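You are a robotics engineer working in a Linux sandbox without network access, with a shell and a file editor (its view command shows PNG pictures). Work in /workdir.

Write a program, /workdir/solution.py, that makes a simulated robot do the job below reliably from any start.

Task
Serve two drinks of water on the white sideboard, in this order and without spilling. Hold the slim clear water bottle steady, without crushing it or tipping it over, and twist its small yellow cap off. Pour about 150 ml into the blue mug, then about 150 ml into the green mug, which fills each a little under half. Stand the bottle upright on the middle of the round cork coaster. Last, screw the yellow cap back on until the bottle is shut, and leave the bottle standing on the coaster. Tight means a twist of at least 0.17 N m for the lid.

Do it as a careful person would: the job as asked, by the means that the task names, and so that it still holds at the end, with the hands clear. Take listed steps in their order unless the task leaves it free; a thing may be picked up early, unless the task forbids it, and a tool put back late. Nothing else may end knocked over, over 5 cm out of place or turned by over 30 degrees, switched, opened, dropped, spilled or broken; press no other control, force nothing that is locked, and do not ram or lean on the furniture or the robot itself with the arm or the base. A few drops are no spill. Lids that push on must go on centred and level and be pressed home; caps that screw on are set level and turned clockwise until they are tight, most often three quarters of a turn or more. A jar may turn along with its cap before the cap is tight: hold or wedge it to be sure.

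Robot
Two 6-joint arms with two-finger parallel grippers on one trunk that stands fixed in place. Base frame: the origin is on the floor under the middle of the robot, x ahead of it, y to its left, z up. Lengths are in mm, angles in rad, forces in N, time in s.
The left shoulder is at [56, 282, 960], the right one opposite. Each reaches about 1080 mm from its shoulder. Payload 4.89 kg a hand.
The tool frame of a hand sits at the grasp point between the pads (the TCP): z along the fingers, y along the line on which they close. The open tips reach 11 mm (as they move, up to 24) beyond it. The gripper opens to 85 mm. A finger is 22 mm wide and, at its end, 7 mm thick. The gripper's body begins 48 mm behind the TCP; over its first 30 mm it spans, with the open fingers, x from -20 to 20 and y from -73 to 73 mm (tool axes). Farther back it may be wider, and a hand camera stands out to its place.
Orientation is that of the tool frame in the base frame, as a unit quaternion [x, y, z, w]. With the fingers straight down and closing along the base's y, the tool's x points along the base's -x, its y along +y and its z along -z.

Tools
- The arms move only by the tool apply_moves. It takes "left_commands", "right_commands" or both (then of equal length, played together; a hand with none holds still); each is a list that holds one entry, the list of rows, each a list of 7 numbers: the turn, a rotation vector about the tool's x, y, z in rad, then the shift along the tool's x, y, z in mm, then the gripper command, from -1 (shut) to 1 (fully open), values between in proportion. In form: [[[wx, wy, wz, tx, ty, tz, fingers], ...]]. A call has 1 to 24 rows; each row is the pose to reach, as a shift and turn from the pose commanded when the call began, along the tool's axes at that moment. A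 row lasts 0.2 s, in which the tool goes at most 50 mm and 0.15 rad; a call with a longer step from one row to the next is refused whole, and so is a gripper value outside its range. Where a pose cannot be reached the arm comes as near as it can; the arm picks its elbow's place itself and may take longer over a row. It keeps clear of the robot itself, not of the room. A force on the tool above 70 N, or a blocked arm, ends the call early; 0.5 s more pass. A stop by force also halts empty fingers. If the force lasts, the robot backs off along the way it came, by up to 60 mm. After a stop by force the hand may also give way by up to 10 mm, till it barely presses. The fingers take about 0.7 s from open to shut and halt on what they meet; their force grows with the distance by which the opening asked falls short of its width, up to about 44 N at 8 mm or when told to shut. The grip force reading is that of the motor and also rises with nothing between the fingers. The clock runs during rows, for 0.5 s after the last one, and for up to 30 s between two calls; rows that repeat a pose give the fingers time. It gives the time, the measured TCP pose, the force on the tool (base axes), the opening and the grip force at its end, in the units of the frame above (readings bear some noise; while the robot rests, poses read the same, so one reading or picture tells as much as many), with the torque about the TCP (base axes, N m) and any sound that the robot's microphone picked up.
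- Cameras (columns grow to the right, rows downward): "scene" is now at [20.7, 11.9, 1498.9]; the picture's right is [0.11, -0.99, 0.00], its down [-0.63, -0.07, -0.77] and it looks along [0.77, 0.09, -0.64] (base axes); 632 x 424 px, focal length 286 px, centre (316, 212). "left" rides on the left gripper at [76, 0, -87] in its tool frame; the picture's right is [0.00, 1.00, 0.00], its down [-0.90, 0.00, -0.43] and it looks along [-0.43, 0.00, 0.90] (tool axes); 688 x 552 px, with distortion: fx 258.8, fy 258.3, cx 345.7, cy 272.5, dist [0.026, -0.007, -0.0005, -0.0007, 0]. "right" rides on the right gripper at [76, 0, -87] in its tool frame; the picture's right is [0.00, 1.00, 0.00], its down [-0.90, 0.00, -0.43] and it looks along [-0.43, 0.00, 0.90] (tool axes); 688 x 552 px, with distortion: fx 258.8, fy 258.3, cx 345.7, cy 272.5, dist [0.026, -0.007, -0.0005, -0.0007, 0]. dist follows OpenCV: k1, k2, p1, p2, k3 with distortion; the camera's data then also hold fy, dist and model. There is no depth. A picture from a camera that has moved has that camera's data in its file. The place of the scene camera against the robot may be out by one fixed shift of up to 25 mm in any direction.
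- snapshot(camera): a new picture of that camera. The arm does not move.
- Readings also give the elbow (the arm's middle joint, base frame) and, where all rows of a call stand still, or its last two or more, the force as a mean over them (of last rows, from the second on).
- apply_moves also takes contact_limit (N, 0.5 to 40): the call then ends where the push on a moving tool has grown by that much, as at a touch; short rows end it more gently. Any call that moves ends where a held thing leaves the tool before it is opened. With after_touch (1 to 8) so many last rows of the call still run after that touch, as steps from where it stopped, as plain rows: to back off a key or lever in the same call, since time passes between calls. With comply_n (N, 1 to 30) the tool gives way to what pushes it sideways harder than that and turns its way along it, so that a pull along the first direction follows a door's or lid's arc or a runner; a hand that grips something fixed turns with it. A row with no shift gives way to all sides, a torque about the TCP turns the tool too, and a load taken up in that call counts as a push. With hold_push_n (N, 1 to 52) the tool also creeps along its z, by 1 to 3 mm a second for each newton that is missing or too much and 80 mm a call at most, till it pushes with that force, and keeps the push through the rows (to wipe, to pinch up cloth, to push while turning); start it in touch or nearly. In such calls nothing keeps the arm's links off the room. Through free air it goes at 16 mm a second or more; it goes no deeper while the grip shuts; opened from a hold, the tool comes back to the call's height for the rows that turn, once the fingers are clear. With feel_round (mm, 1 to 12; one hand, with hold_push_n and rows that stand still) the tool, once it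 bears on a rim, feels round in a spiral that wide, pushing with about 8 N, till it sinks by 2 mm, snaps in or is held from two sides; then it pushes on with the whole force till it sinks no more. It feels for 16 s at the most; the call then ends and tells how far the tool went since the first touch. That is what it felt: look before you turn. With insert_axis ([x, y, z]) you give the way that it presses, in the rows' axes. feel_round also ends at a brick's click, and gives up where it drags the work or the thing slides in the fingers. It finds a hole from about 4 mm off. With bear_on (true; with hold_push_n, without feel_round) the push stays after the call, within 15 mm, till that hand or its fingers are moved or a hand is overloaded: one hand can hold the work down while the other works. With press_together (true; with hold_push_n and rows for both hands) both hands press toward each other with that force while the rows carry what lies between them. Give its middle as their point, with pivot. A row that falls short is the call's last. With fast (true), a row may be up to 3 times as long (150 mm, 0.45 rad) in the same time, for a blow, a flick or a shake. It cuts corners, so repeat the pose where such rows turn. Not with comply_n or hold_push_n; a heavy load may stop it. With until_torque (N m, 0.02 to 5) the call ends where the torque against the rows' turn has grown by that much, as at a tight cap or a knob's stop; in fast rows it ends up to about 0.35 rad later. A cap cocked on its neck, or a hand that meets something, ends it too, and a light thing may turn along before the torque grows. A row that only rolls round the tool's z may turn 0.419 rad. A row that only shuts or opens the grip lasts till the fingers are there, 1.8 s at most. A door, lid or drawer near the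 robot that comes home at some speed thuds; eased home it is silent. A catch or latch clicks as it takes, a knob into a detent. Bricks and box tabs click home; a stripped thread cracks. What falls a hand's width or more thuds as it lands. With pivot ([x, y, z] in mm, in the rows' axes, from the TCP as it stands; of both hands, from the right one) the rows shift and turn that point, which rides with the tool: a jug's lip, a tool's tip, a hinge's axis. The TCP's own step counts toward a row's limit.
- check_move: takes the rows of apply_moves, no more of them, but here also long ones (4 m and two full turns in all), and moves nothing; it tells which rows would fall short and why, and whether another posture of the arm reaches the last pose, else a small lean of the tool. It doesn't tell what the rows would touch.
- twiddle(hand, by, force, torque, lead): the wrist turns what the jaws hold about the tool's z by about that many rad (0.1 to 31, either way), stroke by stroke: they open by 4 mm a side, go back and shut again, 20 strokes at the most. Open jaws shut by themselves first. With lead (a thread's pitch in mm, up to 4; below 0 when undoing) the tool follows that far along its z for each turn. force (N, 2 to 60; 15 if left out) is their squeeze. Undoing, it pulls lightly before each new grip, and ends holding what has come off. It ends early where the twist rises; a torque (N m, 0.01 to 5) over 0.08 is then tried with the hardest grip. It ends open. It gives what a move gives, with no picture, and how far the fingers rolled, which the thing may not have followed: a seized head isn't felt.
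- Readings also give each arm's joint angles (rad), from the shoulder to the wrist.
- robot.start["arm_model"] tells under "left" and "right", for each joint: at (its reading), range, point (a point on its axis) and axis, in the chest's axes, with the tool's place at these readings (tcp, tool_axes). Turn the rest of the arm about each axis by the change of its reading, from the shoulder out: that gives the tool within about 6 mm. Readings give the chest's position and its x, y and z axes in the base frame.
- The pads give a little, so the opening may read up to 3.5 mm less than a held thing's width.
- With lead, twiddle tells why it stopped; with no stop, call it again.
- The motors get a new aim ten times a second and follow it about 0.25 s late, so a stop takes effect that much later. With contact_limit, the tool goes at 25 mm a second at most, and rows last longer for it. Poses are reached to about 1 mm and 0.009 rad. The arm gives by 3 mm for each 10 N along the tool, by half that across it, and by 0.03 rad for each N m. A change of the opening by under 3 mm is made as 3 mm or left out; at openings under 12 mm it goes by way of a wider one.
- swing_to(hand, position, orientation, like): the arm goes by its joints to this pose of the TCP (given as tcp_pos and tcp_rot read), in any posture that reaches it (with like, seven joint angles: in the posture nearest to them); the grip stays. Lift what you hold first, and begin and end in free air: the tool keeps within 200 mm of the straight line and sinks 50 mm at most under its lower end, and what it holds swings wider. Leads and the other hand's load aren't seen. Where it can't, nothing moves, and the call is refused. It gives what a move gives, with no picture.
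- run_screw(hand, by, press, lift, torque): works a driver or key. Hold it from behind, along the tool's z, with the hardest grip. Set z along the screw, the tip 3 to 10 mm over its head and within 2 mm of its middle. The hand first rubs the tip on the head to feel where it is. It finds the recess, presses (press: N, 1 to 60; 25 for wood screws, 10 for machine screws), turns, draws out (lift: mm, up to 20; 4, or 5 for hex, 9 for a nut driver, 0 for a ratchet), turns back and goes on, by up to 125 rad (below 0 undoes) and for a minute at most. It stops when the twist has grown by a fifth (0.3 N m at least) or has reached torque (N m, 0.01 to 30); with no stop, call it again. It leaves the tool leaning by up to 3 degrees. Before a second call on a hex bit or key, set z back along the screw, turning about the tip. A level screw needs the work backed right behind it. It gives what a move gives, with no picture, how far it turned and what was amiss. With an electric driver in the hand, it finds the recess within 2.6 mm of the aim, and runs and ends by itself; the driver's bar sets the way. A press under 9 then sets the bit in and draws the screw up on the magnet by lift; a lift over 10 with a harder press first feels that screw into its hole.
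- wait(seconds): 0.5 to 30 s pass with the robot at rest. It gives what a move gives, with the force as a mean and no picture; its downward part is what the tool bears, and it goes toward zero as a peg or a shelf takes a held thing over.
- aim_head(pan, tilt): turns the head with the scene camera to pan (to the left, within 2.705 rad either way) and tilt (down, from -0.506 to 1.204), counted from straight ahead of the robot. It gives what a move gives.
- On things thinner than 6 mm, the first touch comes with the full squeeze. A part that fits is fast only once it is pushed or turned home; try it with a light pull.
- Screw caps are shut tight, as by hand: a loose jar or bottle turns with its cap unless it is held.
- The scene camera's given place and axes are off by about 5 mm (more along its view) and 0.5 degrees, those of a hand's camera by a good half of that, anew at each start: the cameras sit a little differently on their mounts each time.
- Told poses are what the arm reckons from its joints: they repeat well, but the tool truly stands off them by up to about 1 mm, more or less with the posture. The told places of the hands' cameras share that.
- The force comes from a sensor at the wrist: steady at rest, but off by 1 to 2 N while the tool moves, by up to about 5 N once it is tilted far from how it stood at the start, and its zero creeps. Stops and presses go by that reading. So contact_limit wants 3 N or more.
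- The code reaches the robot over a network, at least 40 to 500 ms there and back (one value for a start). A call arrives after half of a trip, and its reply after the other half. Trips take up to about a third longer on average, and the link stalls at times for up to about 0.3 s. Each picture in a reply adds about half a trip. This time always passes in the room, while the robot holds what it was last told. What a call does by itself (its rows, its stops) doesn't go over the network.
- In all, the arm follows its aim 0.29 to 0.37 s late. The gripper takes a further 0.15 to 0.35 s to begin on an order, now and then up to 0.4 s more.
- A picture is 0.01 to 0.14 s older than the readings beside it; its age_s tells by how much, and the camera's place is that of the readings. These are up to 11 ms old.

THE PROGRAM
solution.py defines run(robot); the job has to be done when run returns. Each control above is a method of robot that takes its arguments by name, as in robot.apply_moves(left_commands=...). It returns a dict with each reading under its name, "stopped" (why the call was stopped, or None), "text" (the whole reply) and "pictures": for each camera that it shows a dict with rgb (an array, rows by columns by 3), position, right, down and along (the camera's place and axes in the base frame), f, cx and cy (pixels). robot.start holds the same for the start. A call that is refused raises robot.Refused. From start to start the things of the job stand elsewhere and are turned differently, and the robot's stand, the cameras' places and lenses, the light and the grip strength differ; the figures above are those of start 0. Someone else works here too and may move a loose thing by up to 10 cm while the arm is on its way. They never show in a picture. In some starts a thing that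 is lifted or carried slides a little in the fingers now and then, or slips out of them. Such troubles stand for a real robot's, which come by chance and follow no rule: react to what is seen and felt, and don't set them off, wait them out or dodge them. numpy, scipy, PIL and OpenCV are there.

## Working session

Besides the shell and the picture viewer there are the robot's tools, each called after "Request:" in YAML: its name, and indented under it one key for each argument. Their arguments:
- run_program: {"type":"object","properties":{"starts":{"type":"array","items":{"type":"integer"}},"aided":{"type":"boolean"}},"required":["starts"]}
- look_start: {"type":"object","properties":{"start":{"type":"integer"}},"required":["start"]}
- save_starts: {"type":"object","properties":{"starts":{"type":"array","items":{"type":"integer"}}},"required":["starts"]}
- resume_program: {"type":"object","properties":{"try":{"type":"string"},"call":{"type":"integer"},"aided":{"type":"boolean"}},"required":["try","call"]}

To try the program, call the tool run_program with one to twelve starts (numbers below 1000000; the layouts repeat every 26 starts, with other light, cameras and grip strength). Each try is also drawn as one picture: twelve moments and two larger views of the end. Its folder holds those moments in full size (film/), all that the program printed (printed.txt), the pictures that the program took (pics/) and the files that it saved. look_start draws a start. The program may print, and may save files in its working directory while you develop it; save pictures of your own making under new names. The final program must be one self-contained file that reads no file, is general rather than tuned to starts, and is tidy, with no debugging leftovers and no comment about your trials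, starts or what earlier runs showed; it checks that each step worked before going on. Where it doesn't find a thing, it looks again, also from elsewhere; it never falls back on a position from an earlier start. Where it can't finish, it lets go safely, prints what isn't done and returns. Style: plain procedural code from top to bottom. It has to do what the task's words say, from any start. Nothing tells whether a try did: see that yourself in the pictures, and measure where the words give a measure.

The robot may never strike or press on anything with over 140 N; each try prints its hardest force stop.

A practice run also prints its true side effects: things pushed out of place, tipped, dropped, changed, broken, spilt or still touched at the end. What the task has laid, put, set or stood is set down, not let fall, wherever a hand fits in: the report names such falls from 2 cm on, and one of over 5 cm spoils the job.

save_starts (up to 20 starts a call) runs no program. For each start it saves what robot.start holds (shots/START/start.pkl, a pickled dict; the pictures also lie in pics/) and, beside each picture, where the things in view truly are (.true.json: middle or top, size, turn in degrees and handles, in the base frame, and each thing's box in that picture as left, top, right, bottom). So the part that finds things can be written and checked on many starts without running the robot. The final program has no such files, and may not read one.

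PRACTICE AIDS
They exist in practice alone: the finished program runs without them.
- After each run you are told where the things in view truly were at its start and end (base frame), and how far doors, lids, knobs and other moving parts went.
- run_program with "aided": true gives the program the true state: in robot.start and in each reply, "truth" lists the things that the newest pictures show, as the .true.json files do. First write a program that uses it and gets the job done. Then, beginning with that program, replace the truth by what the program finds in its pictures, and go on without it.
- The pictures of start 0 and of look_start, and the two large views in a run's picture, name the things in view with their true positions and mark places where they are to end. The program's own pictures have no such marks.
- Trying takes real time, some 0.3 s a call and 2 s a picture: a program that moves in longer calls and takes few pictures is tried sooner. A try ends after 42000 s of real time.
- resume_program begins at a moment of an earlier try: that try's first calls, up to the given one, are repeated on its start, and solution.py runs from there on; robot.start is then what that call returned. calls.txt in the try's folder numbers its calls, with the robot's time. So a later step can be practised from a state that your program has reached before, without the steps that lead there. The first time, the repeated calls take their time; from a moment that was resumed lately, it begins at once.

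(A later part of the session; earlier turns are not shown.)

```bash
cd /workdir; cat src/a_*.py src/b_*.py src/c_*.py
```

```text
"""Serve two drinks of water from a screw-cap bottle.

One hand holds the bottle from the side and pours, the other works the cap from above.
Lengths are in mm, angles in rad, forces in N and volumes in ml, in the base frame.
"""
import itertools
import re

import cv2
import numpy as np
from scipy.ndimage import map_coordinates
from scipy.optimize import least_squares
from scipy.spatial.transform import Rotation, Slerp

UP = np.array([0.0, 0.0, 1.0])
SIDE = {"left": 1.0, "right": -1.0}
OTHER = {"left": "right", "right": "left"}

DRINK, DRINK_SLACK = 150.0, 20.0
POUR_RATE = 36.0
STREAM_LAG = ((110, 260), (18, 0))  # water left in the bottle, and what the stream then lags by
AIM_TILT = 0.8
TIGHT = 0.27
TRIES = 10

# The things of the job.
MUGS = ("blue mug", "green mug")
MUG_RADIUS, MUG_HEIGHT = 39.0, 95.0
MUG_INSIDE, MUG_FLOOR = 34.9, 7.0
COASTER_HEIGHT = 6.0
CAP_RADIUS, CAP_HEIGHT, CAP_SEAT = 15.7, 12.7, 203.3
LIP_HEIGHT, LIP_RADIUS = 213.0, 10.9
BOTTLE_INSIDE = ((2, 4, 12, 128, 140, 188, LIP_HEIGHT),  # heights, and the radii at them
                 (1, 26, 31.4, 31.4, 29, LIP_RADIUS, LIP_RADIUS))
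BOTTLE_WIDTH = 64.0
GRIP_HEIGHT = 112.0
STANDOFF = 70.0

# The room that each thing takes up, as cylinders: shift toward the handle, radius, height.
BULK = {
    "blue mug": [(0, 39, 95), (48, 12, 88), (66, 12, 84)],
    "green mug": [(0, 39, 95), (48, 12, 88), (66, 12, 84)],
    "coaster": [(0, 50, 6)],
    "bottle": [(0, 33, 165), (0, 17, 220)],
    "cap": [(0, 16, 13)],
}

# The coloured part of each thing: its colour, then the heights and the radii of its lower edge,
# of the two ends of its straight side and of its upper edge.
LOOKS = {
    "blue mug": ("blue", (3.0, 22.0, 68.0, 97.0), (35.4, 35.8, 37.2, 39.0)),
    "green mug": ("green", (3.0, 22.0, 68.0, 97.0), (35.4, 35.8, 37.2, 39.0)),
    "coaster": ("cork", (1.0, 3.0, 5.0, 6.0), (49.3, 49.3, 49.3, 49.3)),
    "shut bottle": ("yellow", (197.6, 205.0, 211.0, 216.2), (15.0, 15.7, 15.7, 14.7)),
    "open bottle": ("yellow", (197.6, 198.5, 200.5, 201.9), (15.8, 15.8, 15.8, 15.5)),
    "cap": ("yellow", (0.3, 2.0, 8.0, 12.7), (15.7, 15.7, 15.7, 14.7)),
}

# Circles at which that colour ends: radius, height, and the side that it lies on (1: outside).
RIMS = {"blue mug": (37.3, MUG_HEIGHT, 1), "green mug": (37.3, MUG_HEIGHT, 1),
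        "open bottle": (15.3, 198.5, -1)}

# Boxes in the frame of the sideboard's top (x toward the wall, y to the left, from its front left
# corner): middle x and y, half sizes along x and y, rounding, height.
BOARD_DEPTH = 450
BOARD = [225, -750, 225, 750, 0, 0]
WALL = [550, 0, 100, 2000, 0, 2000]
TEA_CORNER = [[345, -1030, 105, 465, 0, 150], [280, -1125, 170, 375, 0, 70],
              [265, -1185, 185, 315, 0, 290]]

# The spray bottle and the tin: colour, points that show it, and the last four figures of a box.
CLUTTER = [
    ("teal", [[-26, y, z] for y in range(-40, 41, 16) for z in (20, 45, 70)]
     + [[0, y, z] for y in (-10, 0, 10) for z in (205, 212, 219)], [12, 42, 22, 275]),
    ("pink", [[x, y, z] for x in (-34, 0, 34) for y in (-34, 0, 34) for z in (8, 60, 110)],
     [28, 28, 18, 118]),
]

# Straight edges of one half of the open gripper that its own camera sees (tool frame).
GRIPPER_EDGES = np.array([
    [[-10.71, 42.59, -26.08], [-10.75, 42.59, 3.16]],
    [[10.83, 7.99, -49.31], [10.80, 14.95, -49.30]],
    [[11.04, -0.42, -51.60], [10.76, 6.06, -49.76]],
    [[17.33, 20.12, -60.53], [17.38, 29.70, -49.35]],
    [[17.70, 38.46, -57.24], [17.94, 31.61, -65.23]],
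    [[-11.01, 59.41, -57.46], [-10.69, 60.77, -45.35]],
    [[12.64, 73.01, -44.14], [12.69, 71.65, -54.48]],
    [[9.70, 45.34, 8.76], [10.52, 50.10, 7.88]],
])

# The arms.
SHOULDER = {"left": np.array([60.0, 420.0, 960.0]), "right": np.array([60.0, -420.0, 960.0])}
UPPER_ARM, FOREARM, ARM_OFFSET, WRIST_LINK, HAND_LENGTH = 425.0, 392.0, 133.5, 100.0, 242.0
ARM_RADIUS = 58.0
ARM_GIVE = 0.3

# Balls (x, y, z, radius) that cover a hand, in its tool frame, and the bottle, from its foot.
HAND_BALLS = np.array(
    [[0, side * y, z, radius] for side in (-1, 1) for y, z, radius in
     ((46, 2, 13), (50, -22, 15), (61, -47, 14), (46, -70, 16), (25, -60, 19))]
    + [[-36, y, z, 27] for y in (-14, 14) for z in (-88, -110)]
    + [[0, 0, z, 42] for z in (-98, -125, -155, -185, -215)]
    + [[0, 0, -242, 58], [76, 0, -97, 23]], float)
HAND_SLACK = 15.0
BOTTLE_BALLS = np.array(
    [[10, y, z, 10] for y, z in ((-23, 0), (23, 0), (0, -23), (0, 23))]
    + [[x, 0, 0, 33] for x in (32, 55, 78, 101, 125)]
    + [[152, 0, 0, 25], [175, 0, 0, 17], [199, 0, 0, 17]], float)

# Places from which the left hand's camera overlooks the sideboard: position, yaw, lean.
# The right hand's are their mirror images.
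LOOKOUTS = [([580, 270, 1240], -0.3, 0.45), ([730, 210, 1240], -0.1, 0.1),
            ([700, 430, 1240], -0.3, 0.25), ([560, 150, 1270], 0.0, 0.45)]
SAFE_HEIGHT, CAP_TRAVEL = 370.0, 305.0
HANDS_APART = 330.0


# ---------------------------------------------------------------- geometry

def heading(yaw):
    return np.stack([np.cos(yaw), np.sin(yaw), np.zeros_like(yaw, dtype=float)], -1)


def bearing(v):
    return np.arctan2(v[..., 1], v[..., 0])


def flat_distance(points, other):
    return np.linalg.norm((points - other)[..., :2], axis=-1)


def wrap(angle):
    return (angle + np.pi) % (2 * np.pi) - np.pi


def rotation(vector):
    return Rotation.from_rotvec(vector).as_matrix()


def turn_between(axes, other):
    """The turn from some axes to others, as a rotation vector in the first."""
    return Rotation.from_matrix(axes.T @ other).as_rotvec()


def level_hand(yaw):
    """Fingers level and pointing along yaw, with the camera on top."""
    ahead = heading(yaw)
    return np.stack([UP + 0 * ahead, np.cross(ahead, UP), ahead], -1)


def down_hand(yaw, lean=0.0):
    """Fingers down and leaning along yaw, with the camera behind them."""
    return level_hand(yaw + np.pi) @ rotation([0.0, -np.pi / 2 - lean, 0.0])


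def grid(*axes):
    return np.stack(np.meshgrid(*axes, indexing="ij"), -1).reshape(-1, len(axes)).astype(float)


def around(point, reach, step, heights=(0,)):
    span = np.arange(-reach, reach + 0.1, step)
    return point + grid(span, span, heights)


# ---------------------------------------------------------------- seeing

def project(view, points):
    local = (points - view["position"]) @ view["axes"]
    depth = np.maximum(local[..., 2], 1e-3)
    x, y = local[..., 0] / depth, local[..., 1] / depth
    k1, k2, p1, p2, k3 = view["dist"]
    x, y = np.clip(x, -3, 3), np.clip(y, -3, 3)
    r2 = np.minimum(x * x + y * y, 4.0)
    gain = 1 + k1 * r2 + k2 * r2 ** 2 + k3 * r2 ** 3
    u = x * gain + 2 * p1 * x * y + p2 * (r2 + 2 * x * x)
    v = y * gain + 2 * p2 * x * y + p1 * (r2 + 2 * y * y)
    return np.stack([view["cx"] + view["f"] * u, view["cy"] + view["fy"] * v], -1)


def in_frame(view, pixels):
    half = np.array(view["rgb"].shape[1::-1]) / 2
    return (abs(pixels - half) < half - 5).all(-1)


def sample(image, pixels):
    return map_coordinates(image, [pixels[..., 1] - 0.5, pixels[..., 0] - 0.5], order=1)


def normals_of(lines):
    """Unit normals of polylines whose points run along the last axis but one."""
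    along = np.gradient(lines, axis=-2)
    along /= np.linalg.norm(along, axis=-1, keepdims=True) + 1e-9
    return np.stack([along[..., 1], -along[..., 0]], -1)


def falling_edges(image, pixels, normals, reach):
    """The place and the size of the steepest fall of the image along each normal."""
    steps = np.arange(-reach - 1, reach + 1.01, 0.25)
    profile = sample(image, pixels[:, None] + steps[:, None] * normals[:, None])
    fall = profile[:, :-8] - profile[:, 8:]
    near = abs(np.arange(fall.shape[1]) - fall.argmax(1)[:, None]) < 10
    weight = np.clip(fall - 0.6 * fall.max(1)[:, None], 0, None) * near + 1e-9
    shift = (weight * steps[4:-4]).sum(1) / weight.sum(1)
    return pixels + normals * shift[:, None], fall.max(1)


def shifted(view, mount):
    """The view with its camera shifted and turned along the camera's own axes."""
    return dict(view, position=view["position"] + view["axes"] @ mount[:3],
                axes=view["axes"] @ rotation(mount[3:] / 100))


def as_view(picture):
    """A picture with its camera's axes and its colours relative to the white of the room."""
    rgb = cv2.GaussianBlur(picture["rgb"].astype(np.float32), (0, 0), 0.8)
    grey = rgb.mean(2)
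    low, high = np.percentile(grey, [60, 92])
    white = np.median(rgb[(grey >= low) & (grey <= high)], axis=0)
    axes = np.column_stack([picture["right"], picture["down"], picture["along"]])
    return dict(picture, rgb=rgb / white, axes=axes)


def fit_mount(view, position, axes):
    """How a hand's camera sits off its told place, from its view of the open fingers."""
    edges = np.concatenate([GRIPPER_EDGES, GRIPPER_EDGES[:, ::-1] * [1, -1, 1]])
    points = position + np.linspace(edges[:, 0], edges[:, 1], 7, axis=1) @ axes.T
    normals = normals_of(project(view, points)).reshape(-1, 2)
    points = points.reshape(-1, 3)
    dark = 1 - view["rgb"].mean(2)
    shifts = grid(np.arange(-7, 8), np.arange(-7, 8), np.arange(-12, 13))
    pixels = project(view, points - (shifts @ view["axes"].T)[:, None])
    contrast = sample(dark, pixels - 4 * normals) - sample(dark, pixels + 4 * normals)
    mount = np.r_[shifts[contrast.sum(1).argmax()], 0, 0, 0]
    for reach in (7, 4, 3):
        seen, size = falling_edges(dark, project(shifted(view, mount), points), normals, reach)

        def misfit(m):
            off = ((project(shifted(view, m), points) - seen) * normals).sum(1)
            return np.r_[off[size > 0.15], 0.3 * m / [3, 3, 4, 0.4, 0.4, 0.4]]

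        mount = least_squares(misfit, mount, loss="soft_l1", f_scale=0.3).x
    agreeing = (abs(misfit(mount)[:-6]) < 0.7).sum() / len(points)
    return mount if agreeing > 0.6 else None


def colour_maps(view, colour):
    """How much of a colour each pixel has, and the mask of the pixels that count as it."""
    if colour not in view:
        r, g, b = np.moveaxis(view["rgb"], 2, 0)
        if colour == "blue":
            amount, least, hue = b - (r + g) / 2, 0.25, b > 1.2 * g
        elif colour == "green":
            amount, least, hue = g - np.maximum(r, b), 0.15, g > 1.25 * b
        elif colour == "teal":
            amount, least, hue = np.minimum(g, b) - r, 0.2, (g < 1.25 * b) & (b < 1.25 * g)
        elif colour == "pink":
            amount, least, hue = r - g, 0.15, (b > 0.95 * g) & (g > 0.38 * r)
        else:
            amount, hue = np.minimum(r, 1.3 * g) - b, (g > 1.15 * b) & (g > 0.5 * r) & (r > 0.8 * g)
            least = 0.45 if colour == "yellow" else 0.2
        amount = amount / (view["rgb"].max(2) + 0.1)
        view[colour] = amount, (hue & (amount > least)).astype(np.float32)
    return view[colour]


def outline(view, feet, name):
    """Pixels and outward normals round the coloured part of a thing standing at each foot."""
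    _, heights, radii = LOOKS[name]
    low, wall, high = heights[0], np.linspace(*heights[1:3], 9), heights[3]
    to_camera = view["position"] - feet
    half = np.arccos(np.minimum(radii[0] / np.linalg.norm(to_camera[:, :2], axis=1), 0.9))[:, None]
    t = np.linspace(-0.8, 0.8, 14)
    far = (name not in MUGS) & (to_camera[:, 2:] > high)
    parts = [(t * half, low), (np.where(far, np.pi + t * (np.pi - half), -t * half), high),
             (half + 0 * wall, wall), (-half + 0 * wall, wall[::-1])]
    lines = []
    for angle, height in parts:
        radius = np.interp(height, heights, radii)[..., None]
        spokes = radius * heading(bearing(to_camera)[:, None] + angle)
        lines.append(project(view, feet[:, None] + spokes + np.multiply.outer(height, UP)))
    return np.concatenate(lines, 1), -np.concatenate([normals_of(line) for line in lines], 1)


def outline_contrast(view, feet, name):
    """For each foot, how well the colour fills the outline and ends at it (1 at best)."""
    colour, heights, radii = LOOKS[name]
    mask = colour_maps(view, colour)[1]
    middles = feet + UP * np.mean(heights)
    likely = sample(cv2.dilate(mask, np.ones((41, 41))), project(view, middles)) > 0
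    contrast = np.zeros(len(feet))
    if likely.any():
        pixels, normals = outline(view, feet[likely], name)
        scale = view["f"] / np.linalg.norm(middles[likely] - view["position"], axis=1)
        step = normals * scale[:, None, None] * radii[0] / 10
        inside = np.maximum(sample(mask, pixels - step), sample(mask, pixels - 2 * step))
        contrast[likely] = (inside - sample(mask, pixels + 2 * step + normals)).mean(1)
    return contrast


def fit_outline(views, foot, name, free_height):
    """Refine a foot by the colour's edges. Also gives the share of the outline that fits."""
    start = foot
    for reach in (8, 6, 4, 3):
        found = []
        for view in views:
            amount, mask = colour_maps(view, LOOKS[name][0])
            pixels, normals = (part[0] for part in outline(view, foot[None], name))
            wide = 1 + (reach > 4 and np.ptp(pixels[:, 0]) > 90)
            seen, size = falling_edges(amount, pixels, normals, reach * wide)
            good = (size > 0.03) & (sample(mask, seen - 2.5 * normals) > 0.2) & in_frame(view, seen)
            found.append((view, seen, normals, good))

        def misfits(p):
            return [((outline(view, p[None], name)[0][0] - seen) * normals).sum(1)[good]
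                    for view, seen, normals, good in found]

        free = np.array([1.0, 1.0, free_height])
        fit = least_squares(lambda d: np.concatenate(misfits(start + d * free) + [0.02 * d]),
                            foot - start, loss="soft_l1", f_scale=0.3)
        foot = start + fit.x * free
    return foot, max((abs(off) < 2.5).sum() / max(in_frame(view, seen).sum(), 28)
                     for off, (view, seen, _, _) in zip(misfits(foot), found))


def find(views, name, feet, free_height=False, least=0.55):
    """The foot of a thing, searched for among the given places, or None."""
    contrast = np.array([outline_contrast(view, feet, name) for view in views])
    best = contrast.sum(0).argmax()
    showing = [view for view, value in zip(views, contrast[:, best]) if value > 0.4]
    if not showing:
        return None
    foot, share = fit_outline(showing, feet[best], name, free_height)
    return foot if share >= least else None


def fits_better(view, name, foot, other):
    """Whether a view shows a thing at one foot rather than the other, clearly for its distance."""
    here, there = outline_contrast(view, np.array([foot, other]), name)
    return here - there > np.linalg.norm(foot - view["position"]) / 2500


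def rim_contrast(view, feet, name):
    """For each foot, how sharply the colour ends along the nearer part of the rim (1 at best)."""
    radius, height, side = RIMS[name]
    amount, mask = colour_maps(view, LOOKS[name][0])
    spokes = radius * heading(bearing(view["position"] - feet)[:, None] + np.linspace(-2, 2, 60))
    pixels = project(view, feet[:, None] + spokes + UP * height)
    step = 1.5 * side * normals_of(pixels)
    rise = sample(amount, pixels - step) - sample(amount, pixels + step)
    filled = sample(mask, project(view, feet[:, None] + spokes / 2 + UP * height))
    return ((np.tanh(rise / 0.2) - filled) * in_frame(view, pixels)).mean(1)


def find_rim(views, name, feet, least):
    """The foot of a thing from the thin coloured line round its top, or None."""
    contrast = sum(rim_contrast(view, feet, name) for view in views)
    best = contrast.argmax()
    if contrast[best] < least:
        return None
    return feet[(contrast > 0.9 * contrast[best]) & (flat_distance(feet, feet[best]) < 3)].mean(0)


def find_by_colour(views, colour, patches):
    """Which of several sets of points shows a colour best, and the share of it that does."""
    shares = np.array([sample(colour_maps(view, colour)[1], project(view, patches)).mean(1)
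                       for view in views])
    best = shares.sum(0).argmax()
    return best, shares[:, best].max()


def find_handle(views, name, foot):
    """The direction in which a mug's handle points."""
    ways = heading(np.arange(0, 2 * np.pi, 0.1))
    bow = np.linspace(-1.3, 1.3, 15)[:, None]
    points = foot + (44 + 28 * np.cos(bow)) * ways[:, None] + (53 + 27 * np.sin(bow)) * UP
    body = foot + (MUG_RADIUS + 2) * ways + np.array([0, MUG_HEIGHT])[:, None, None] * UP
    votes = np.zeros(len(ways))
    for view in views:
        evidence = colour_maps(view, LOOKS[name][0])[1] - 0.3
        hull = cv2.convexHull(project(view, body).reshape(-1, 2).astype(np.int32))
        votes += sample(cv2.fillConvexPoly(evidence, hull, 0), project(view, points)).mean(1)
    return ways[votes.argmax()]


def is_upturned(views, foot):
    """Whether a cap lies open side up, which shows in the shadow behind its near rim."""
    ratios = []
    for view in views:
        spokes = heading(bearing(view["position"] - foot) + np.linspace(-1.2, 1.2, 25))
        points = foot + UP * CAP_HEIGHT + np.multiply.outer(np.arange(8, CAP_RADIUS, 0.5), spokes)
        red = sample(view["rgb"][..., 0], project(view, points))
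        ratios.append(np.median(red[:9].min(0) / (red[9:].max(0) + 0.01)))
    return np.mean(ratios) < 0.7


def find_water_line(view, middles, radii, half_arc):
    """Which of several level circles bounds bluish water, and how clearly (1 at best)."""
    angles = bearing(middles[0] - view["position"]) + np.linspace(-half_arc, half_arc, 90)
    pixels = project(view, middles[:, None] + np.multiply.outer(radii, heading(angles)))
    step = 2 * normals_of(pixels)
    tint = np.log((view["rgb"][..., 2] + 0.02) / (view["rgb"][..., 0] + 0.02))
    rise = sample(tint, pixels + step) - sample(tint, pixels - step)
    shown = in_frame(view, pixels)
    contrast = (np.tanh(rise / 0.05) * shown).sum(1) / np.maximum(shown.sum(1), 45)
    return contrast.argmax(), contrast.max()


def find_sideboard(views, height):
    """The front left corner and the axes of the sideboard's top, from its straight edges."""
    ahead, across, deep = np.arange(400, 1350, 5), np.arange(-500, 800, 5), BOARD_DEPTH // 5
    flat = grid(ahead, across, [height]).reshape(len(ahead), len(across), 3)
    fits = []
    for yaw in np.arange(-0.3, 0.3, 0.008):
        axes = rotation(UP * yaw)
        tops = np.log([0.15 + sample(view["rgb"][..., 1], project(view, flat @ axes.T))
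                       for view in views])
        long_edges = np.minimum(abs(np.gradient(tops, axis=1)), 0.05).mean((0, 2))
        pairs = long_edges[:-deep] + long_edges[deep:]
        front = pairs.argmax()
        ends = np.minimum(abs(np.gradient(tops[:, front:front + deep], axis=2)), 0.05).mean((0, 1))
        left = ((ends - np.roll(ends, 4)) * (across > 0)).argmax()
        fits.append((pairs[front], axes @ flat[front, left], axes))
    return max(fits, key=lambda fit: fit[0])[1:]


def find_clutter(views, corner, axes):
    """Boxes round the coloured things that stand along the wall."""
    places = grid(np.arange(BOARD_DEPTH / 2, BOARD_DEPTH - 20, 4), np.arange(-750, 0, 4), [0])
    boxes = []
    for colour, marks, size in CLUTTER:
        best, share = find_by_colour(views, colour, corner + (places[:, None] + marks) @ axes.T)
        if share > 0.25:
            boxes.append([*places[best, :2], *size])
    return boxes
```

```bash
cd /workdir; cat src/d_*.py src/e_*.py
```

```text
# ---------------------------------------------------------------- planning

def is_level(axes):
    return axes[..., 2, 2] > -0.5


def is_upright(axes):
    return axes[2, 0] > 0.99


def arm_posture(hand, positions, axes):
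    """The joint angles for tool poses, and the reach to spare (below 0: out of reach)."""
    side, fingers = SIDE[hand], axes[..., 2]
    flip = np.where(is_level(axes), -1.0, 1.0)
    wrist = positions - HAND_LENGTH * fingers - SHOULDER[hand]
    radius = np.linalg.norm(wrist[..., :2], axis=-1)
    yaw = bearing(wrist) + side * np.arcsin(np.minimum(ARM_OFFSET / radius, 1))
    across = heading(yaw + np.pi / 2)
    link = np.cross(fingers, across)
    sine = np.linalg.norm(link, axis=-1)
    link = link * (flip / sine)[..., None]
    end = wrist - WRIST_LINK * link
    out, up = (end * heading(yaw)).sum(-1), end[..., 2]
    stretch = np.hypot(out, up)
    cosine = (stretch ** 2 - UPPER_ARM ** 2 - FOREARM ** 2) / (2 * UPPER_ARM * FOREARM)
    elbow = np.arccos(np.clip(cosine, -1, 1))
    lift = np.arctan2(out, up) - np.arctan2(np.sin(elbow), UPPER_ARM / FOREARM + np.cos(elbow))
    pitch = lift + elbow + np.arctan2(link[..., 2], (link * heading(yaw)).sum(-1))
    bend = flip * np.arccos(-side * (fingers * across).sum(-1))
    roll = -side * np.arctan2((link * axes[..., 1]).sum(-1), -(link * axes[..., 0]).sum(-1))
    spare = np.min([UPPER_ARM + FOREARM - stretch, radius - 250, 300 * (sine - 0.4)], axis=0)
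    return np.stack([-side * yaw, lift, 0 * lift, elbow, pitch, bend, roll], -1), spare


def within_reach(hand, positions, axes):
    """The poses, drawn in toward the shoulder until the arm can take them."""
    step = -5 * heading(bearing(positions - SHOULDER[hand]))
    spare = arm_posture(hand, positions + np.multiply.outer(np.arange(30), step), axes)[1]
    return positions + (spare > 10).argmax(0)[..., None] * step, axes


def middles_of(balls, positions, axes):
    return positions[..., None, :] + balls[:, :3] @ np.swapaxes(axes, -1, -2)


def arm_balls(hand, positions, axes, balls=HAND_BALLS):
    """For each pose, the middles of balls that cover the arm from its elbow on, and their radii."""
    angles = arm_posture(hand, positions, axes)[0]
    ahead, lift, bend = heading(-SIDE[hand] * angles[..., 0]), angles[..., 1:2], angles[..., 3:4]
    links = [UPPER_ARM * (np.sin(lift) * ahead + np.cos(lift) * UP),
             FOREARM * (np.sin(lift + bend) * ahead + np.cos(lift + bend) * UP),
             ARM_OFFSET * SIDE[hand] * np.cross(ahead, UP)]
    joints = [*SHOULDER[hand] + np.cumsum(links, 0), positions - HAND_LENGTH * axes[..., 2]]
    arm = np.linspace(joints[:-1], joints[1:], 6, axis=-2)
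    middles = np.concatenate([*arm, middles_of(balls, positions, axes)], -2)
    return middles, np.r_[np.full(18, ARM_RADIUS), balls[:, 3]]


def on_board(job, points):
    return (points - job["corner"]) @ job["board axes"]


def board_places(job, ahead, across):
    return job["corner"] + grid(ahead, across, [0]) @ job["board axes"].T


def whole_board(job):
    return board_places(job, np.arange(0, BOARD_DEPTH, 3), np.arange(-1000, 0, 3))


def tea_corner(job):
    """Boxes round the white tea things, which begin only beyond the things of the job."""
    things = on_board(job, np.array(list(job["places"].values())))
    boxes = []
    for x, y, deep, wide, rounding, height in TEA_CORNER:
        beside = things[things[:, 0] > x - deep - 55, 1]
        boxes.append([x, min([y, *(beside - wide - 55)]), deep, wide, rounding, height])
    return boxes


def gaps(job, points):
    """For each point and obstacle: how far the point is beside it and how far above it."""
    boxes = [BOARD, WALL, *job["clutter"]]
    for name, foot in job["places"].items():
        for shift, radius, height in BULK.get(name, []):
            x, y, _ = on_board(job, foot + shift * job["handles"].get(name, 0))
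            boxes.append([x, y, 0, 0, radius, height])
    boxes, points = np.array(boxes), on_board(job, points)
    outside = np.maximum(abs(points[..., None, :2] - boxes[:, :2]) - boxes[:, 2:4], 0)
    beside = np.hypot(outside[..., 0], outside[..., 1]) - boxes[:, 4]
    return np.maximum(beside, 0), points[..., 2:] - boxes[:, 5]


def room_at(job, hand, positions, axes, balls):
    """For each pose, the least of the reach to spare and the gaps to things on the sideboard."""
    middles, radii = arm_balls(hand, positions, axes, balls)
    beside, above = gaps(job, middles)
    gap = np.hypot(beside, np.maximum(above, 0))[..., 1:] - radii[:, None]
    return np.minimum(gap.min((-1, -2)), arm_posture(hand, positions, axes)[1])


def lift_needed(job, positions, axes, balls, margin):
    """For each pose, how far it has to rise to clear everything by a margin."""
    beside, above = gaps(job, middles_of(balls, positions, axes))
    overlap = (balls[:, 3:] + margin) ** 2 - beside ** 2
    return np.where(overlap > 0, np.sqrt(abs(overlap)) - above, -np.inf).max((-1, -2))


def with_bottle_at(job, *feet):
    """The job, with a standing bottle as an obstacle at each of these places."""
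    posts = [[*on_board(job, foot)[:2], 0, 0, radius, height]
             for foot in feet for _, radius, height in BULK["bottle"]]
    return dict(job, clutter=job["clutter"] + posts)


def without_cap(job):
    return dict(job, places={name: foot for name, foot in job["places"].items() if name != "cap"})


def slide(job):
    """How far the bottle was last seen to have slid or swung in the fingers."""
    return max(abs(job["hold"][0] + GRIP_HEIGHT), abs(job["hold"][2]) / 2)


def along_bottle(job, heights):
    """Points of the held bottle's axis in the tool frame. Once slid, it leans about the pads."""
    points = job["hold"] + np.multiply.outer(heights, [1.0, 0, 0])
    if slide(job) > 4:
        points[..., 1:] *= points[..., :1] / (job["hold"][0] + CAP_SEAT)
    return points


def laden_balls(job):
    """The balls of a hand and of the bottle that it holds."""
    middles = along_bottle(job, BOTTLE_BALLS[:, 0]) + BOTTLE_BALLS[:, :3] * [0, 1, 1]
    return np.vstack([HAND_BALLS, np.column_stack([middles, BOTTLE_BALLS[:, 3]])])


def plan_side_grip(job, hand, foot):
    """The yaw at which a level hand best gets to and from a standing bottle, and its room."""
    turns = np.linspace(-1, 1, 41)
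    yaws = bearing(foot - SHOULDER[hand]) + turns
    backs = np.linspace(0, STANDOFF, 3)[:, None, None] * heading(yaws)
    room = room_at(job, hand, foot + UP * GRIP_HEIGHT - backs, level_hand(yaws), HAND_BALLS).min(0)
    best = (np.minimum(room, 30) - 8 * abs(turns)).argmax()
    return yaws[best], room[best]


def cap_yaw(foot):
    return bearing(foot - SHOULDER["right"])


def cap_grip(foot, yaw, lean):
    """The pose in which the finger tips hold a cap whose lower edge is at this foot."""
    axes = down_hand(yaw, lean)
    return foot + UP * (2.5 + 11 * np.sin(abs(lean))) - 22 * axes[..., 2], axes


def perch(foot, yaw, lean):
    """The pose from which a hand's camera sees a place past whatever the hand holds."""
    positions, axes = cap_grip(foot, yaw, lean)
    return positions - axes @ [15, 0, 55], axes


def corner_grip(middle, yaw, lean, corner):
    """The pose in which a corner (1 or -1) of the finger tips holds a cap by its middle."""
    axes = down_hand(yaw, lean)
    return middle - axes @ [7 * corner, 0, 21.4], axes


def room_over_cap(job, foot, lean=0.0, half_stroke=np.pi, turn=0.0):
    yaws = cap_yaw(foot) + turn + np.linspace(-half_stroke, half_stroke, 9)
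    return min(room_at(job, "right", *poses, HAND_BALLS).min()
               for poses in (cap_grip(foot + UP * 10, yaws, lean), perch(foot, yaws, lean)))


def room_between_arms(job, cap, bottle, lean, turn=0.0):
    """The gap between the arms as the left holds the bottle and the right goes down to the cap."""
    axes = level_hand(plan_side_grip(job, "left", bottle)[0])
    left, radii = arm_balls("left", bottle + UP * GRIP_HEIGHT, axes)
    heights, turns = grid(np.linspace(-55, SAFE_HEIGHT, 9), [-0.5, 0, 0.5]).T
    yaws = cap_yaw(cap) + turn + turns * (heights > -20)
    right = arm_balls("right", *perch(cap + np.outer(heights, UP), yaws, lean))[0]
    return (np.linalg.norm(right[:, :, None] - left, axis=-1) - radii - radii[:, None]).min() - 8


def plan_cap_grip(job, lean, turn):
    """The lean and turn nearest to the given ones with room at the lying cap, and that room."""
    cap, bottle = job["places"]["cap"], job["places"]["open bottle"]
    crowded = with_bottle_at(without_cap(job), bottle)
    turns = sorted(turn - np.arange(-1.4, 2.3, 0.2), key=lambda other: abs(other - turn))
    plans = []
    for lean, turn in itertools.product((lean, 0.3, -0.3, 0.6, -0.6), np.clip(turns, -2.2, 2.2)):
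        perches = perch(cap, cap_yaw(cap) + turn + np.array([-0.5, 0.5]), lean)
        room = min(room_over_cap(crowded, cap, lean, 0.0, turn),
                   *room_at(crowded, "right", *perches, HAND_BALLS))
        if job["holder"]:
            room = min(room, room_between_arms(job, cap, bottle, lean, turn))
        plans.append((lean, turn, room))
        if room >= 0:
            break
    return max(plans, key=lambda plan: plan[2])


def plan_cap_turning(job, foot):
    """The yaw at which the right hand can best turn a cap over at a place, and its room."""
    crowded = with_bottle_at(job, job["places"]["open bottle"])
    yaws = cap_yaw(foot) + np.linspace(-2.2, 2.2, 31)
    grips = [corner_grip(foot + UP * up, yaws, lean, 0)
             for up, lean in grid([8, 50], np.linspace(-1, 1, 5) * np.pi / 4)]
    room = np.min([room_at(crowded, "right", *poses, HAND_BALLS) for poses in grips], 0)
    return yaws[room.argmax()], room.max()


def plan_twist(job, foot):
    """The least lean, and half a stroke, with which the right hand can turn a cap there."""
    for lean, half_stroke in ((0.0, 1.5), (0.2, 0.8), (0.3, 0.7), (0.4, 0.6), (0.52, 0.5)):
        if room_over_cap(job, foot, lean, half_stroke) > 10:
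            return lean, half_stroke
    raise RuntimeError("the right hand can't reach the top of the bottle")


def free_spot(job, near, room_for):
    """A bare spot on the front of the sideboard, near a point, that leaves room, or None."""
    spots = board_places(job, np.arange(45, 241, 15), np.arange(-840, -59, 15))
    bare = gaps(job, spots)[0][:, 1:].min(1)
    room = np.minimum(np.minimum(bare, on_board(job, spots)[:, 0]) - 35, 25)
    detour = 0.02 * flat_distance(spots, near)
    checked = set()
    while (best := np.where(room > 3, room - detour, -np.inf).argmax()) not in checked:
        room[best] = min(room[best], room_for(spots[best]))
        checked.add(best)
    return spots[best] if room[best] > 3 else None


def plan_cap_spot(job):
    """A spot for the cap, if possible one that the right hand gets at while the bottle is held."""
    job = without_cap(job)
    bottle, coaster = job["places"][job["bottle"]], job["places"]["coaster"]
    crowded = with_bottle_at(job, bottle, coaster)
    lean = plan_twist(job, coaster + UP * (COASTER_HEIGHT + CAP_SEAT))[0]
    now, later = (bottle, 0.0), (coaster, lean)
    for holds in ([now, later], [later], [now], []):
        spot = free_spot(job, coaster - [0, 150, 0], lambda foot: min(
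            room_over_cap(crowded, foot, 0.0, 0.2), room_over_cap(crowded, foot, lean, 0.5),
            *(room_between_arms(job, foot, *hold) for hold in holds)))
        if spot is not None:
            return spot
    raise RuntimeError("there is no free spot for the cap")


def detours(job, start, goal):
    """Paths between two points by way of one or two corners over the sideboard."""
    shifts = grid([0, -55, -110, -190], [0, -100, 100], [0]) @ job["board axes"].T
    near = [(end + shifts)[on_board(job, end + shifts)[:, 0] > min(35, on_board(job, end)[0] - 1)]
            for end in (start, goal)]
    anywhere = board_places(job, np.arange(40, 341, 60), np.arange(-760, -39, 60))
    first, second = np.swapaxes([*itertools.product(*near), *zip(anywhere, anywhere)], 0, 1)
    legs = np.array([first - start, second - first, goal - second])
    lengths = flat_distance(legs, 0) + 1e-6
    gone = np.linspace(0, lengths.sum(0), 36)[:, None] - lengths.cumsum(0) + lengths
    return start + (np.clip(gone / lengths, 0, 1)[..., None] * legs).sum(1)


def plan_route(job, goal, goal_axes):
    """Poses that carry the upright bottle to a pose, low and round things or else over them."""
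    hand = job["holder"]
    start, start_axes = tool_pose(job, hand)
    balls = laden_balls(job)
    ends, end_axes = np.array([start, goal]), np.array([start_axes, goal_axes])
    wanted = min(room_at(job, hand, ends + UP * 10, end_axes, balls).min(), 20)
    turns = wrap(bearing(end_axes[..., 2]) - bearing(ends - SHOULDER[hand]))
    paths = np.pad(detours(job, start, goal), [(2, 2), (0, 0), (0, 0)], mode="edge")
    gone = flat_distance(np.diff(paths, axis=0, prepend=paths[:1]), 0).cumsum(0) + 1e-6
    axes = level_hand(bearing(paths - SHOULDER[hand]) + np.interp(gone / gone[-1], [0, 1], turns))
    routes = []
    for height in (28, 52, 75, 125, 170):
        level = job["corner"][2] - job["hold"][0] + height
        paths[..., 2] = np.pad(np.full(len(paths) - 4, level), 3, mode="linear_ramp",
                               end_values=ends[:, 2])[1:-1, None]
        reached = within_reach(hand, paths, axes)[0]
        room = room_at(job, hand, reached, axes, balls).min(0)
        cost = gone[-1] + 10 * height + 200 * np.maximum(wanted - room, 0)
        best = cost.argmin()
        routes.append((cost[best], room[best], list(zip(reached[:, best], axes[:, best]))))
        if room[best] > wanted - 1:
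            break
    _, room, poses = min(routes, key=lambda route: route[0])
    need(room > min(1, wanted - 3), "there is no clear way for the bottle")
    return poses + [(goal, goal_axes)]


def water_left(tilt, head):
    """What the tilted bottle holds when the water stands so high above the low point of its lip."""
    along = np.arange(0.5, LIP_HEIGHT)
    radius = np.interp(along, *BOTTLE_INSIDE)
    shore = LIP_RADIUS + ((along - LIP_HEIGHT) * np.cos(tilt) - head) / np.sin(tilt)
    angle = 2 * np.arccos(np.clip(shore / radius, -1, 1))
    return (radius ** 2 * (angle - np.sin(angle))).sum() / 2000


def tilt_for(water, rate):
    """The tilt at which a bottle with this much water runs at a rate (ml/s), as over a weir."""
    tilts = np.linspace(1.9, 0.5, 141)
    return np.interp(water, [water_left(tilt, np.sqrt(rate / 0.318)) for tilt in tilts], tilts)


def pour_poses(job, name, yaw, way, tilts, margin=9.0):
    """Poses that tilt the bottle sideways to a mug, its lip as low as can be, and their heights."""
    steps = np.linspace(0, 1.8, 46)
    upright = level_hand(yaw)
    lip = job["hold"] + [LIP_HEIGHT, way * LIP_RADIUS, 0]

    def at_rim(angles):
        axes = upright @ rotation(np.outer(way * angles, [0, 0, 1]))
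        back = np.outer(np.interp(angles, [0, 0.8], [80, 12]), way * upright[:, 1])
        return job["places"][name] + UP * MUG_HEIGHT - back - axes @ lip, axes

    lifts = lift_needed(job, *at_rim(steps), laden_balls(job), margin)
    lifts = np.interp(tilts, steps, np.maximum.accumulate(lifts[::-1])[::-1])
    positions, axes = at_rim(np.asarray(tilts))
    return positions + np.outer(lifts, UP), axes, lifts


def plan_pour(job, name):
    """The yaw of the hand and the way of its roll that give the water the shortest fall."""
    hand = job["holder"]
    tilts = [0, 0.4, 0.8, tilt_for(job["water"], 0), tilt_for(job["water"] - DRINK, POUR_RATE)]
    plans = []
    for turn, way in grid(np.linspace(-1, 1, 41), [-1, 1]):
        yaw = bearing(job["places"][name] - SHOULDER[hand]) + turn
        positions, axes, lifts = pour_poses(job, name, yaw, way, tilts)
        roomy_lifts = pour_poses(job, name, yaw, way, tilts, 22.0)[2]
        spare = arm_posture(hand, positions, axes)[1].min()
        if spare > 4 and lifts[-1] < 90:
            cost = lifts[3:].sum() + 0.1 * (lifts + roomy_lifts).sum() + 10 * abs(turn)
            plans.append((cost - 0.5 * min(spare, 30), yaw, way))
    return min(plans)[1:] if plans else None


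# ---------------------------------------------------------------- moving

def need(condition, trouble):
    if not condition:
        raise RuntimeError(trouble)


def reading(job, hand, name):
    return np.array(job["now"][f"{hand}_{name}"])


def tool_pose(job, hand):
    axes = Rotation.from_quat(reading(job, hand, "tcp_rot")).as_matrix()
    return reading(job, hand, "tcp_pos"), axes


def is_holding(job, hand):
    return reading(job, hand, "finger_gap") > job["opening"][hand] + 1.2


def steps_to(position, axes, goal, goal_axes):
    """The fewest rows that lead from one pose to another."""
    turn = turn_between(axes, goal_axes)
    count = int(max(np.linalg.norm(goal - position) / 49, np.linalg.norm(turn) / 0.145)) + 1
    return [(position + (goal - position) * part, axes @ rotation(turn * part))
            for part in np.arange(1, count + 1) / count]


def play(job, hand, poses, **options):
    """Move through poses, one to a row. Gives the reason if the move was stopped.

    A stop for a lost load doesn't count while the fingers show that they still hold it.
    """
    poses = list(poses)
    for _ in range(40):
        position, axes = tool_pose(job, hand)
        poses = steps_to(position, axes, *poses[0]) + poses[1:]
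        rows = [[*turn_between(axes, a), *(p - position) @ axes, job["opening"][hand] / 42.5 - 1]
                for p, a in poses[:24]]
        options[f"{hand}_commands"] = [np.round(rows, 6).tolist()]
        job["now"] = job["robot"].apply_moves(**options)
        stopped = job["now"]["stopped"]
        alarm = re.search(r"row (\d+) \((\w+) hand\): the held thing left", stopped or "")
        if stopped and not (alarm and (is_holding(job, alarm[2]) or job["opening"][alarm[2]] > 60)):
            return stopped
        poses = poses[max(int(alarm[1]) - 1, 1) if alarm else 24:]
        if not poses:
            return None
    return stopped


def travel(job, hand, poses, pace=1.0):
    """Move smoothly through poses, and make sure that the hand arrives."""
    positions, axes = (np.array(part) for part in zip(tool_pose(job, hand), *poses))
    turns = Rotation.from_matrix(axes)
    rows = np.maximum(np.linalg.norm(np.diff(positions, axis=0), axis=1) / 45,
                      (turns[:-1].inv() * turns[1:]).magnitude() / 0.14) / pace
    marks = np.r_[0, np.cumsum(rows + 1e-6)]
    calls = int(marks[-1] // 21) + 1
    speeds = np.tile(np.convolve(np.ones(int(marks[-1] / calls) + 1), [1, 1, 1]), calls)
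    times = np.minimum(np.cumsum(speeds) / speeds.sum(), 1) * marks[-1]
    path = np.column_stack([np.interp(times, marks, column) for column in positions.T])
    stopped = play(job, hand, zip(path, Slerp(marks, turns)(times).as_matrix()))
    need(not stopped, stopped)
    need(np.linalg.norm(tool_pose(job, hand)[0] - path[-1]) < 8, f"the {hand} hand fell short")


def settle(job, hand, position, axes):
    """Go to a nearby pose as exactly as the arm can."""
    for _ in range(4):
        travel(job, hand, [(position, axes)], 0.4)
        if np.linalg.norm(tool_pose(job, hand)[0] - position) < 0.7:
            break


def aloft(job, position, height=SAFE_HEIGHT):
    return np.r_[position[:2], max(position[2], job["corner"][2] + height)]


def below(job, hand):
    return np.r_[tool_pose(job, hand)[0][:2], job["corner"][2]]


def hand_turn(hand, position, axes):
    """How far a hand that points down is turned from the line of its arm."""
    return wrap(bearing(-axes[:, 0]) - bearing(position - SHOULDER[hand]))


def hop(job, hand, position, axes, height=SAFE_HEIGHT):
    """Go to a pose by way of the free air above the sideboard, without winding up the wrist."""
    corners = [within_reach(hand, aloft(job, place, height), frame)
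               for place, frame in (tool_pose(job, hand), (position, axes))]
    turns = [hand_turn(hand, *corner) for corner in corners]
    if not is_level(axes) and np.ptp(turns) > 2:
        middle = (corners[0][0] + corners[1][0]) / 2
        yaw = bearing(middle - SHOULDER[hand]) + np.mean(turns)
        corners.insert(1, within_reach(hand, middle, down_hand(yaw)))
    travel(job, hand, corners + [(position, axes)])


def is_idle(job, hand):
    position, axes = tool_pose(job, hand)
    return not is_level(axes) and position[2] > job["corner"][2] + SAFE_HEIGHT + 10


def way_out(job, hand, clear_of=()):
    """How far to its side a hand has to keep, to be well clear of the other hand's work."""
    work = [tool_pose(job, OTHER[hand])[0], *clear_of]
    return max(SIDE[hand] * place[1] for place in work) + HANDS_APART


def rest(job, hand, level=False, clear_of=()):
    """Take a hand aloft and to its side, its fingers level or down."""
    side, out = SIDE[hand], max(way_out(job, hand, clear_of), 270)
    place = np.array([580, side * out, job["corner"][2] + SAFE_HEIGHT + 50])
    poses = {False: (place, down_hand(-side * out / 900, 0.45)),
             True: (place + [60, 60 * side, 0], level_hand(-0.2 * side))}
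    position, axes = tool_pose(job, hand)
    was_level = bool(is_level(axes))
    if np.linalg.norm(poses[was_level][0] - position) > 30:
        hop(job, hand, *poses[was_level])
    if was_level != level:
        position, axes = poses[level]
        job["now"] = job["robot"].swing_to(
            hand=hand, position=position.tolist(),
            orientation=Rotation.from_matrix(axes).as_quat().tolist(),
            like=arm_posture(hand, position, axes)[0].tolist())


def make_way(job, hand, places):
    """Take the other hand out of the way of a hand that is about to go to some places."""
    if is_idle(job, OTHER[hand]):
        rest(job, OTHER[hand], clear_of=places)


def set_fingers(job, hand, opening):
    job["opening"][hand] = opening
    play(job, hand, [tool_pose(job, hand)] * 3)


def lower_to_touch(job, hand, depth, force):
    position, axes = tool_pose(job, hand)
    poses = [(position - UP * down, axes) for down in np.linspace(0, depth, 25)[1:]]
    touched = play(job, hand, poses, contact_limit=force)
    need(touched, f"the {hand} hand felt nothing under its load")
```

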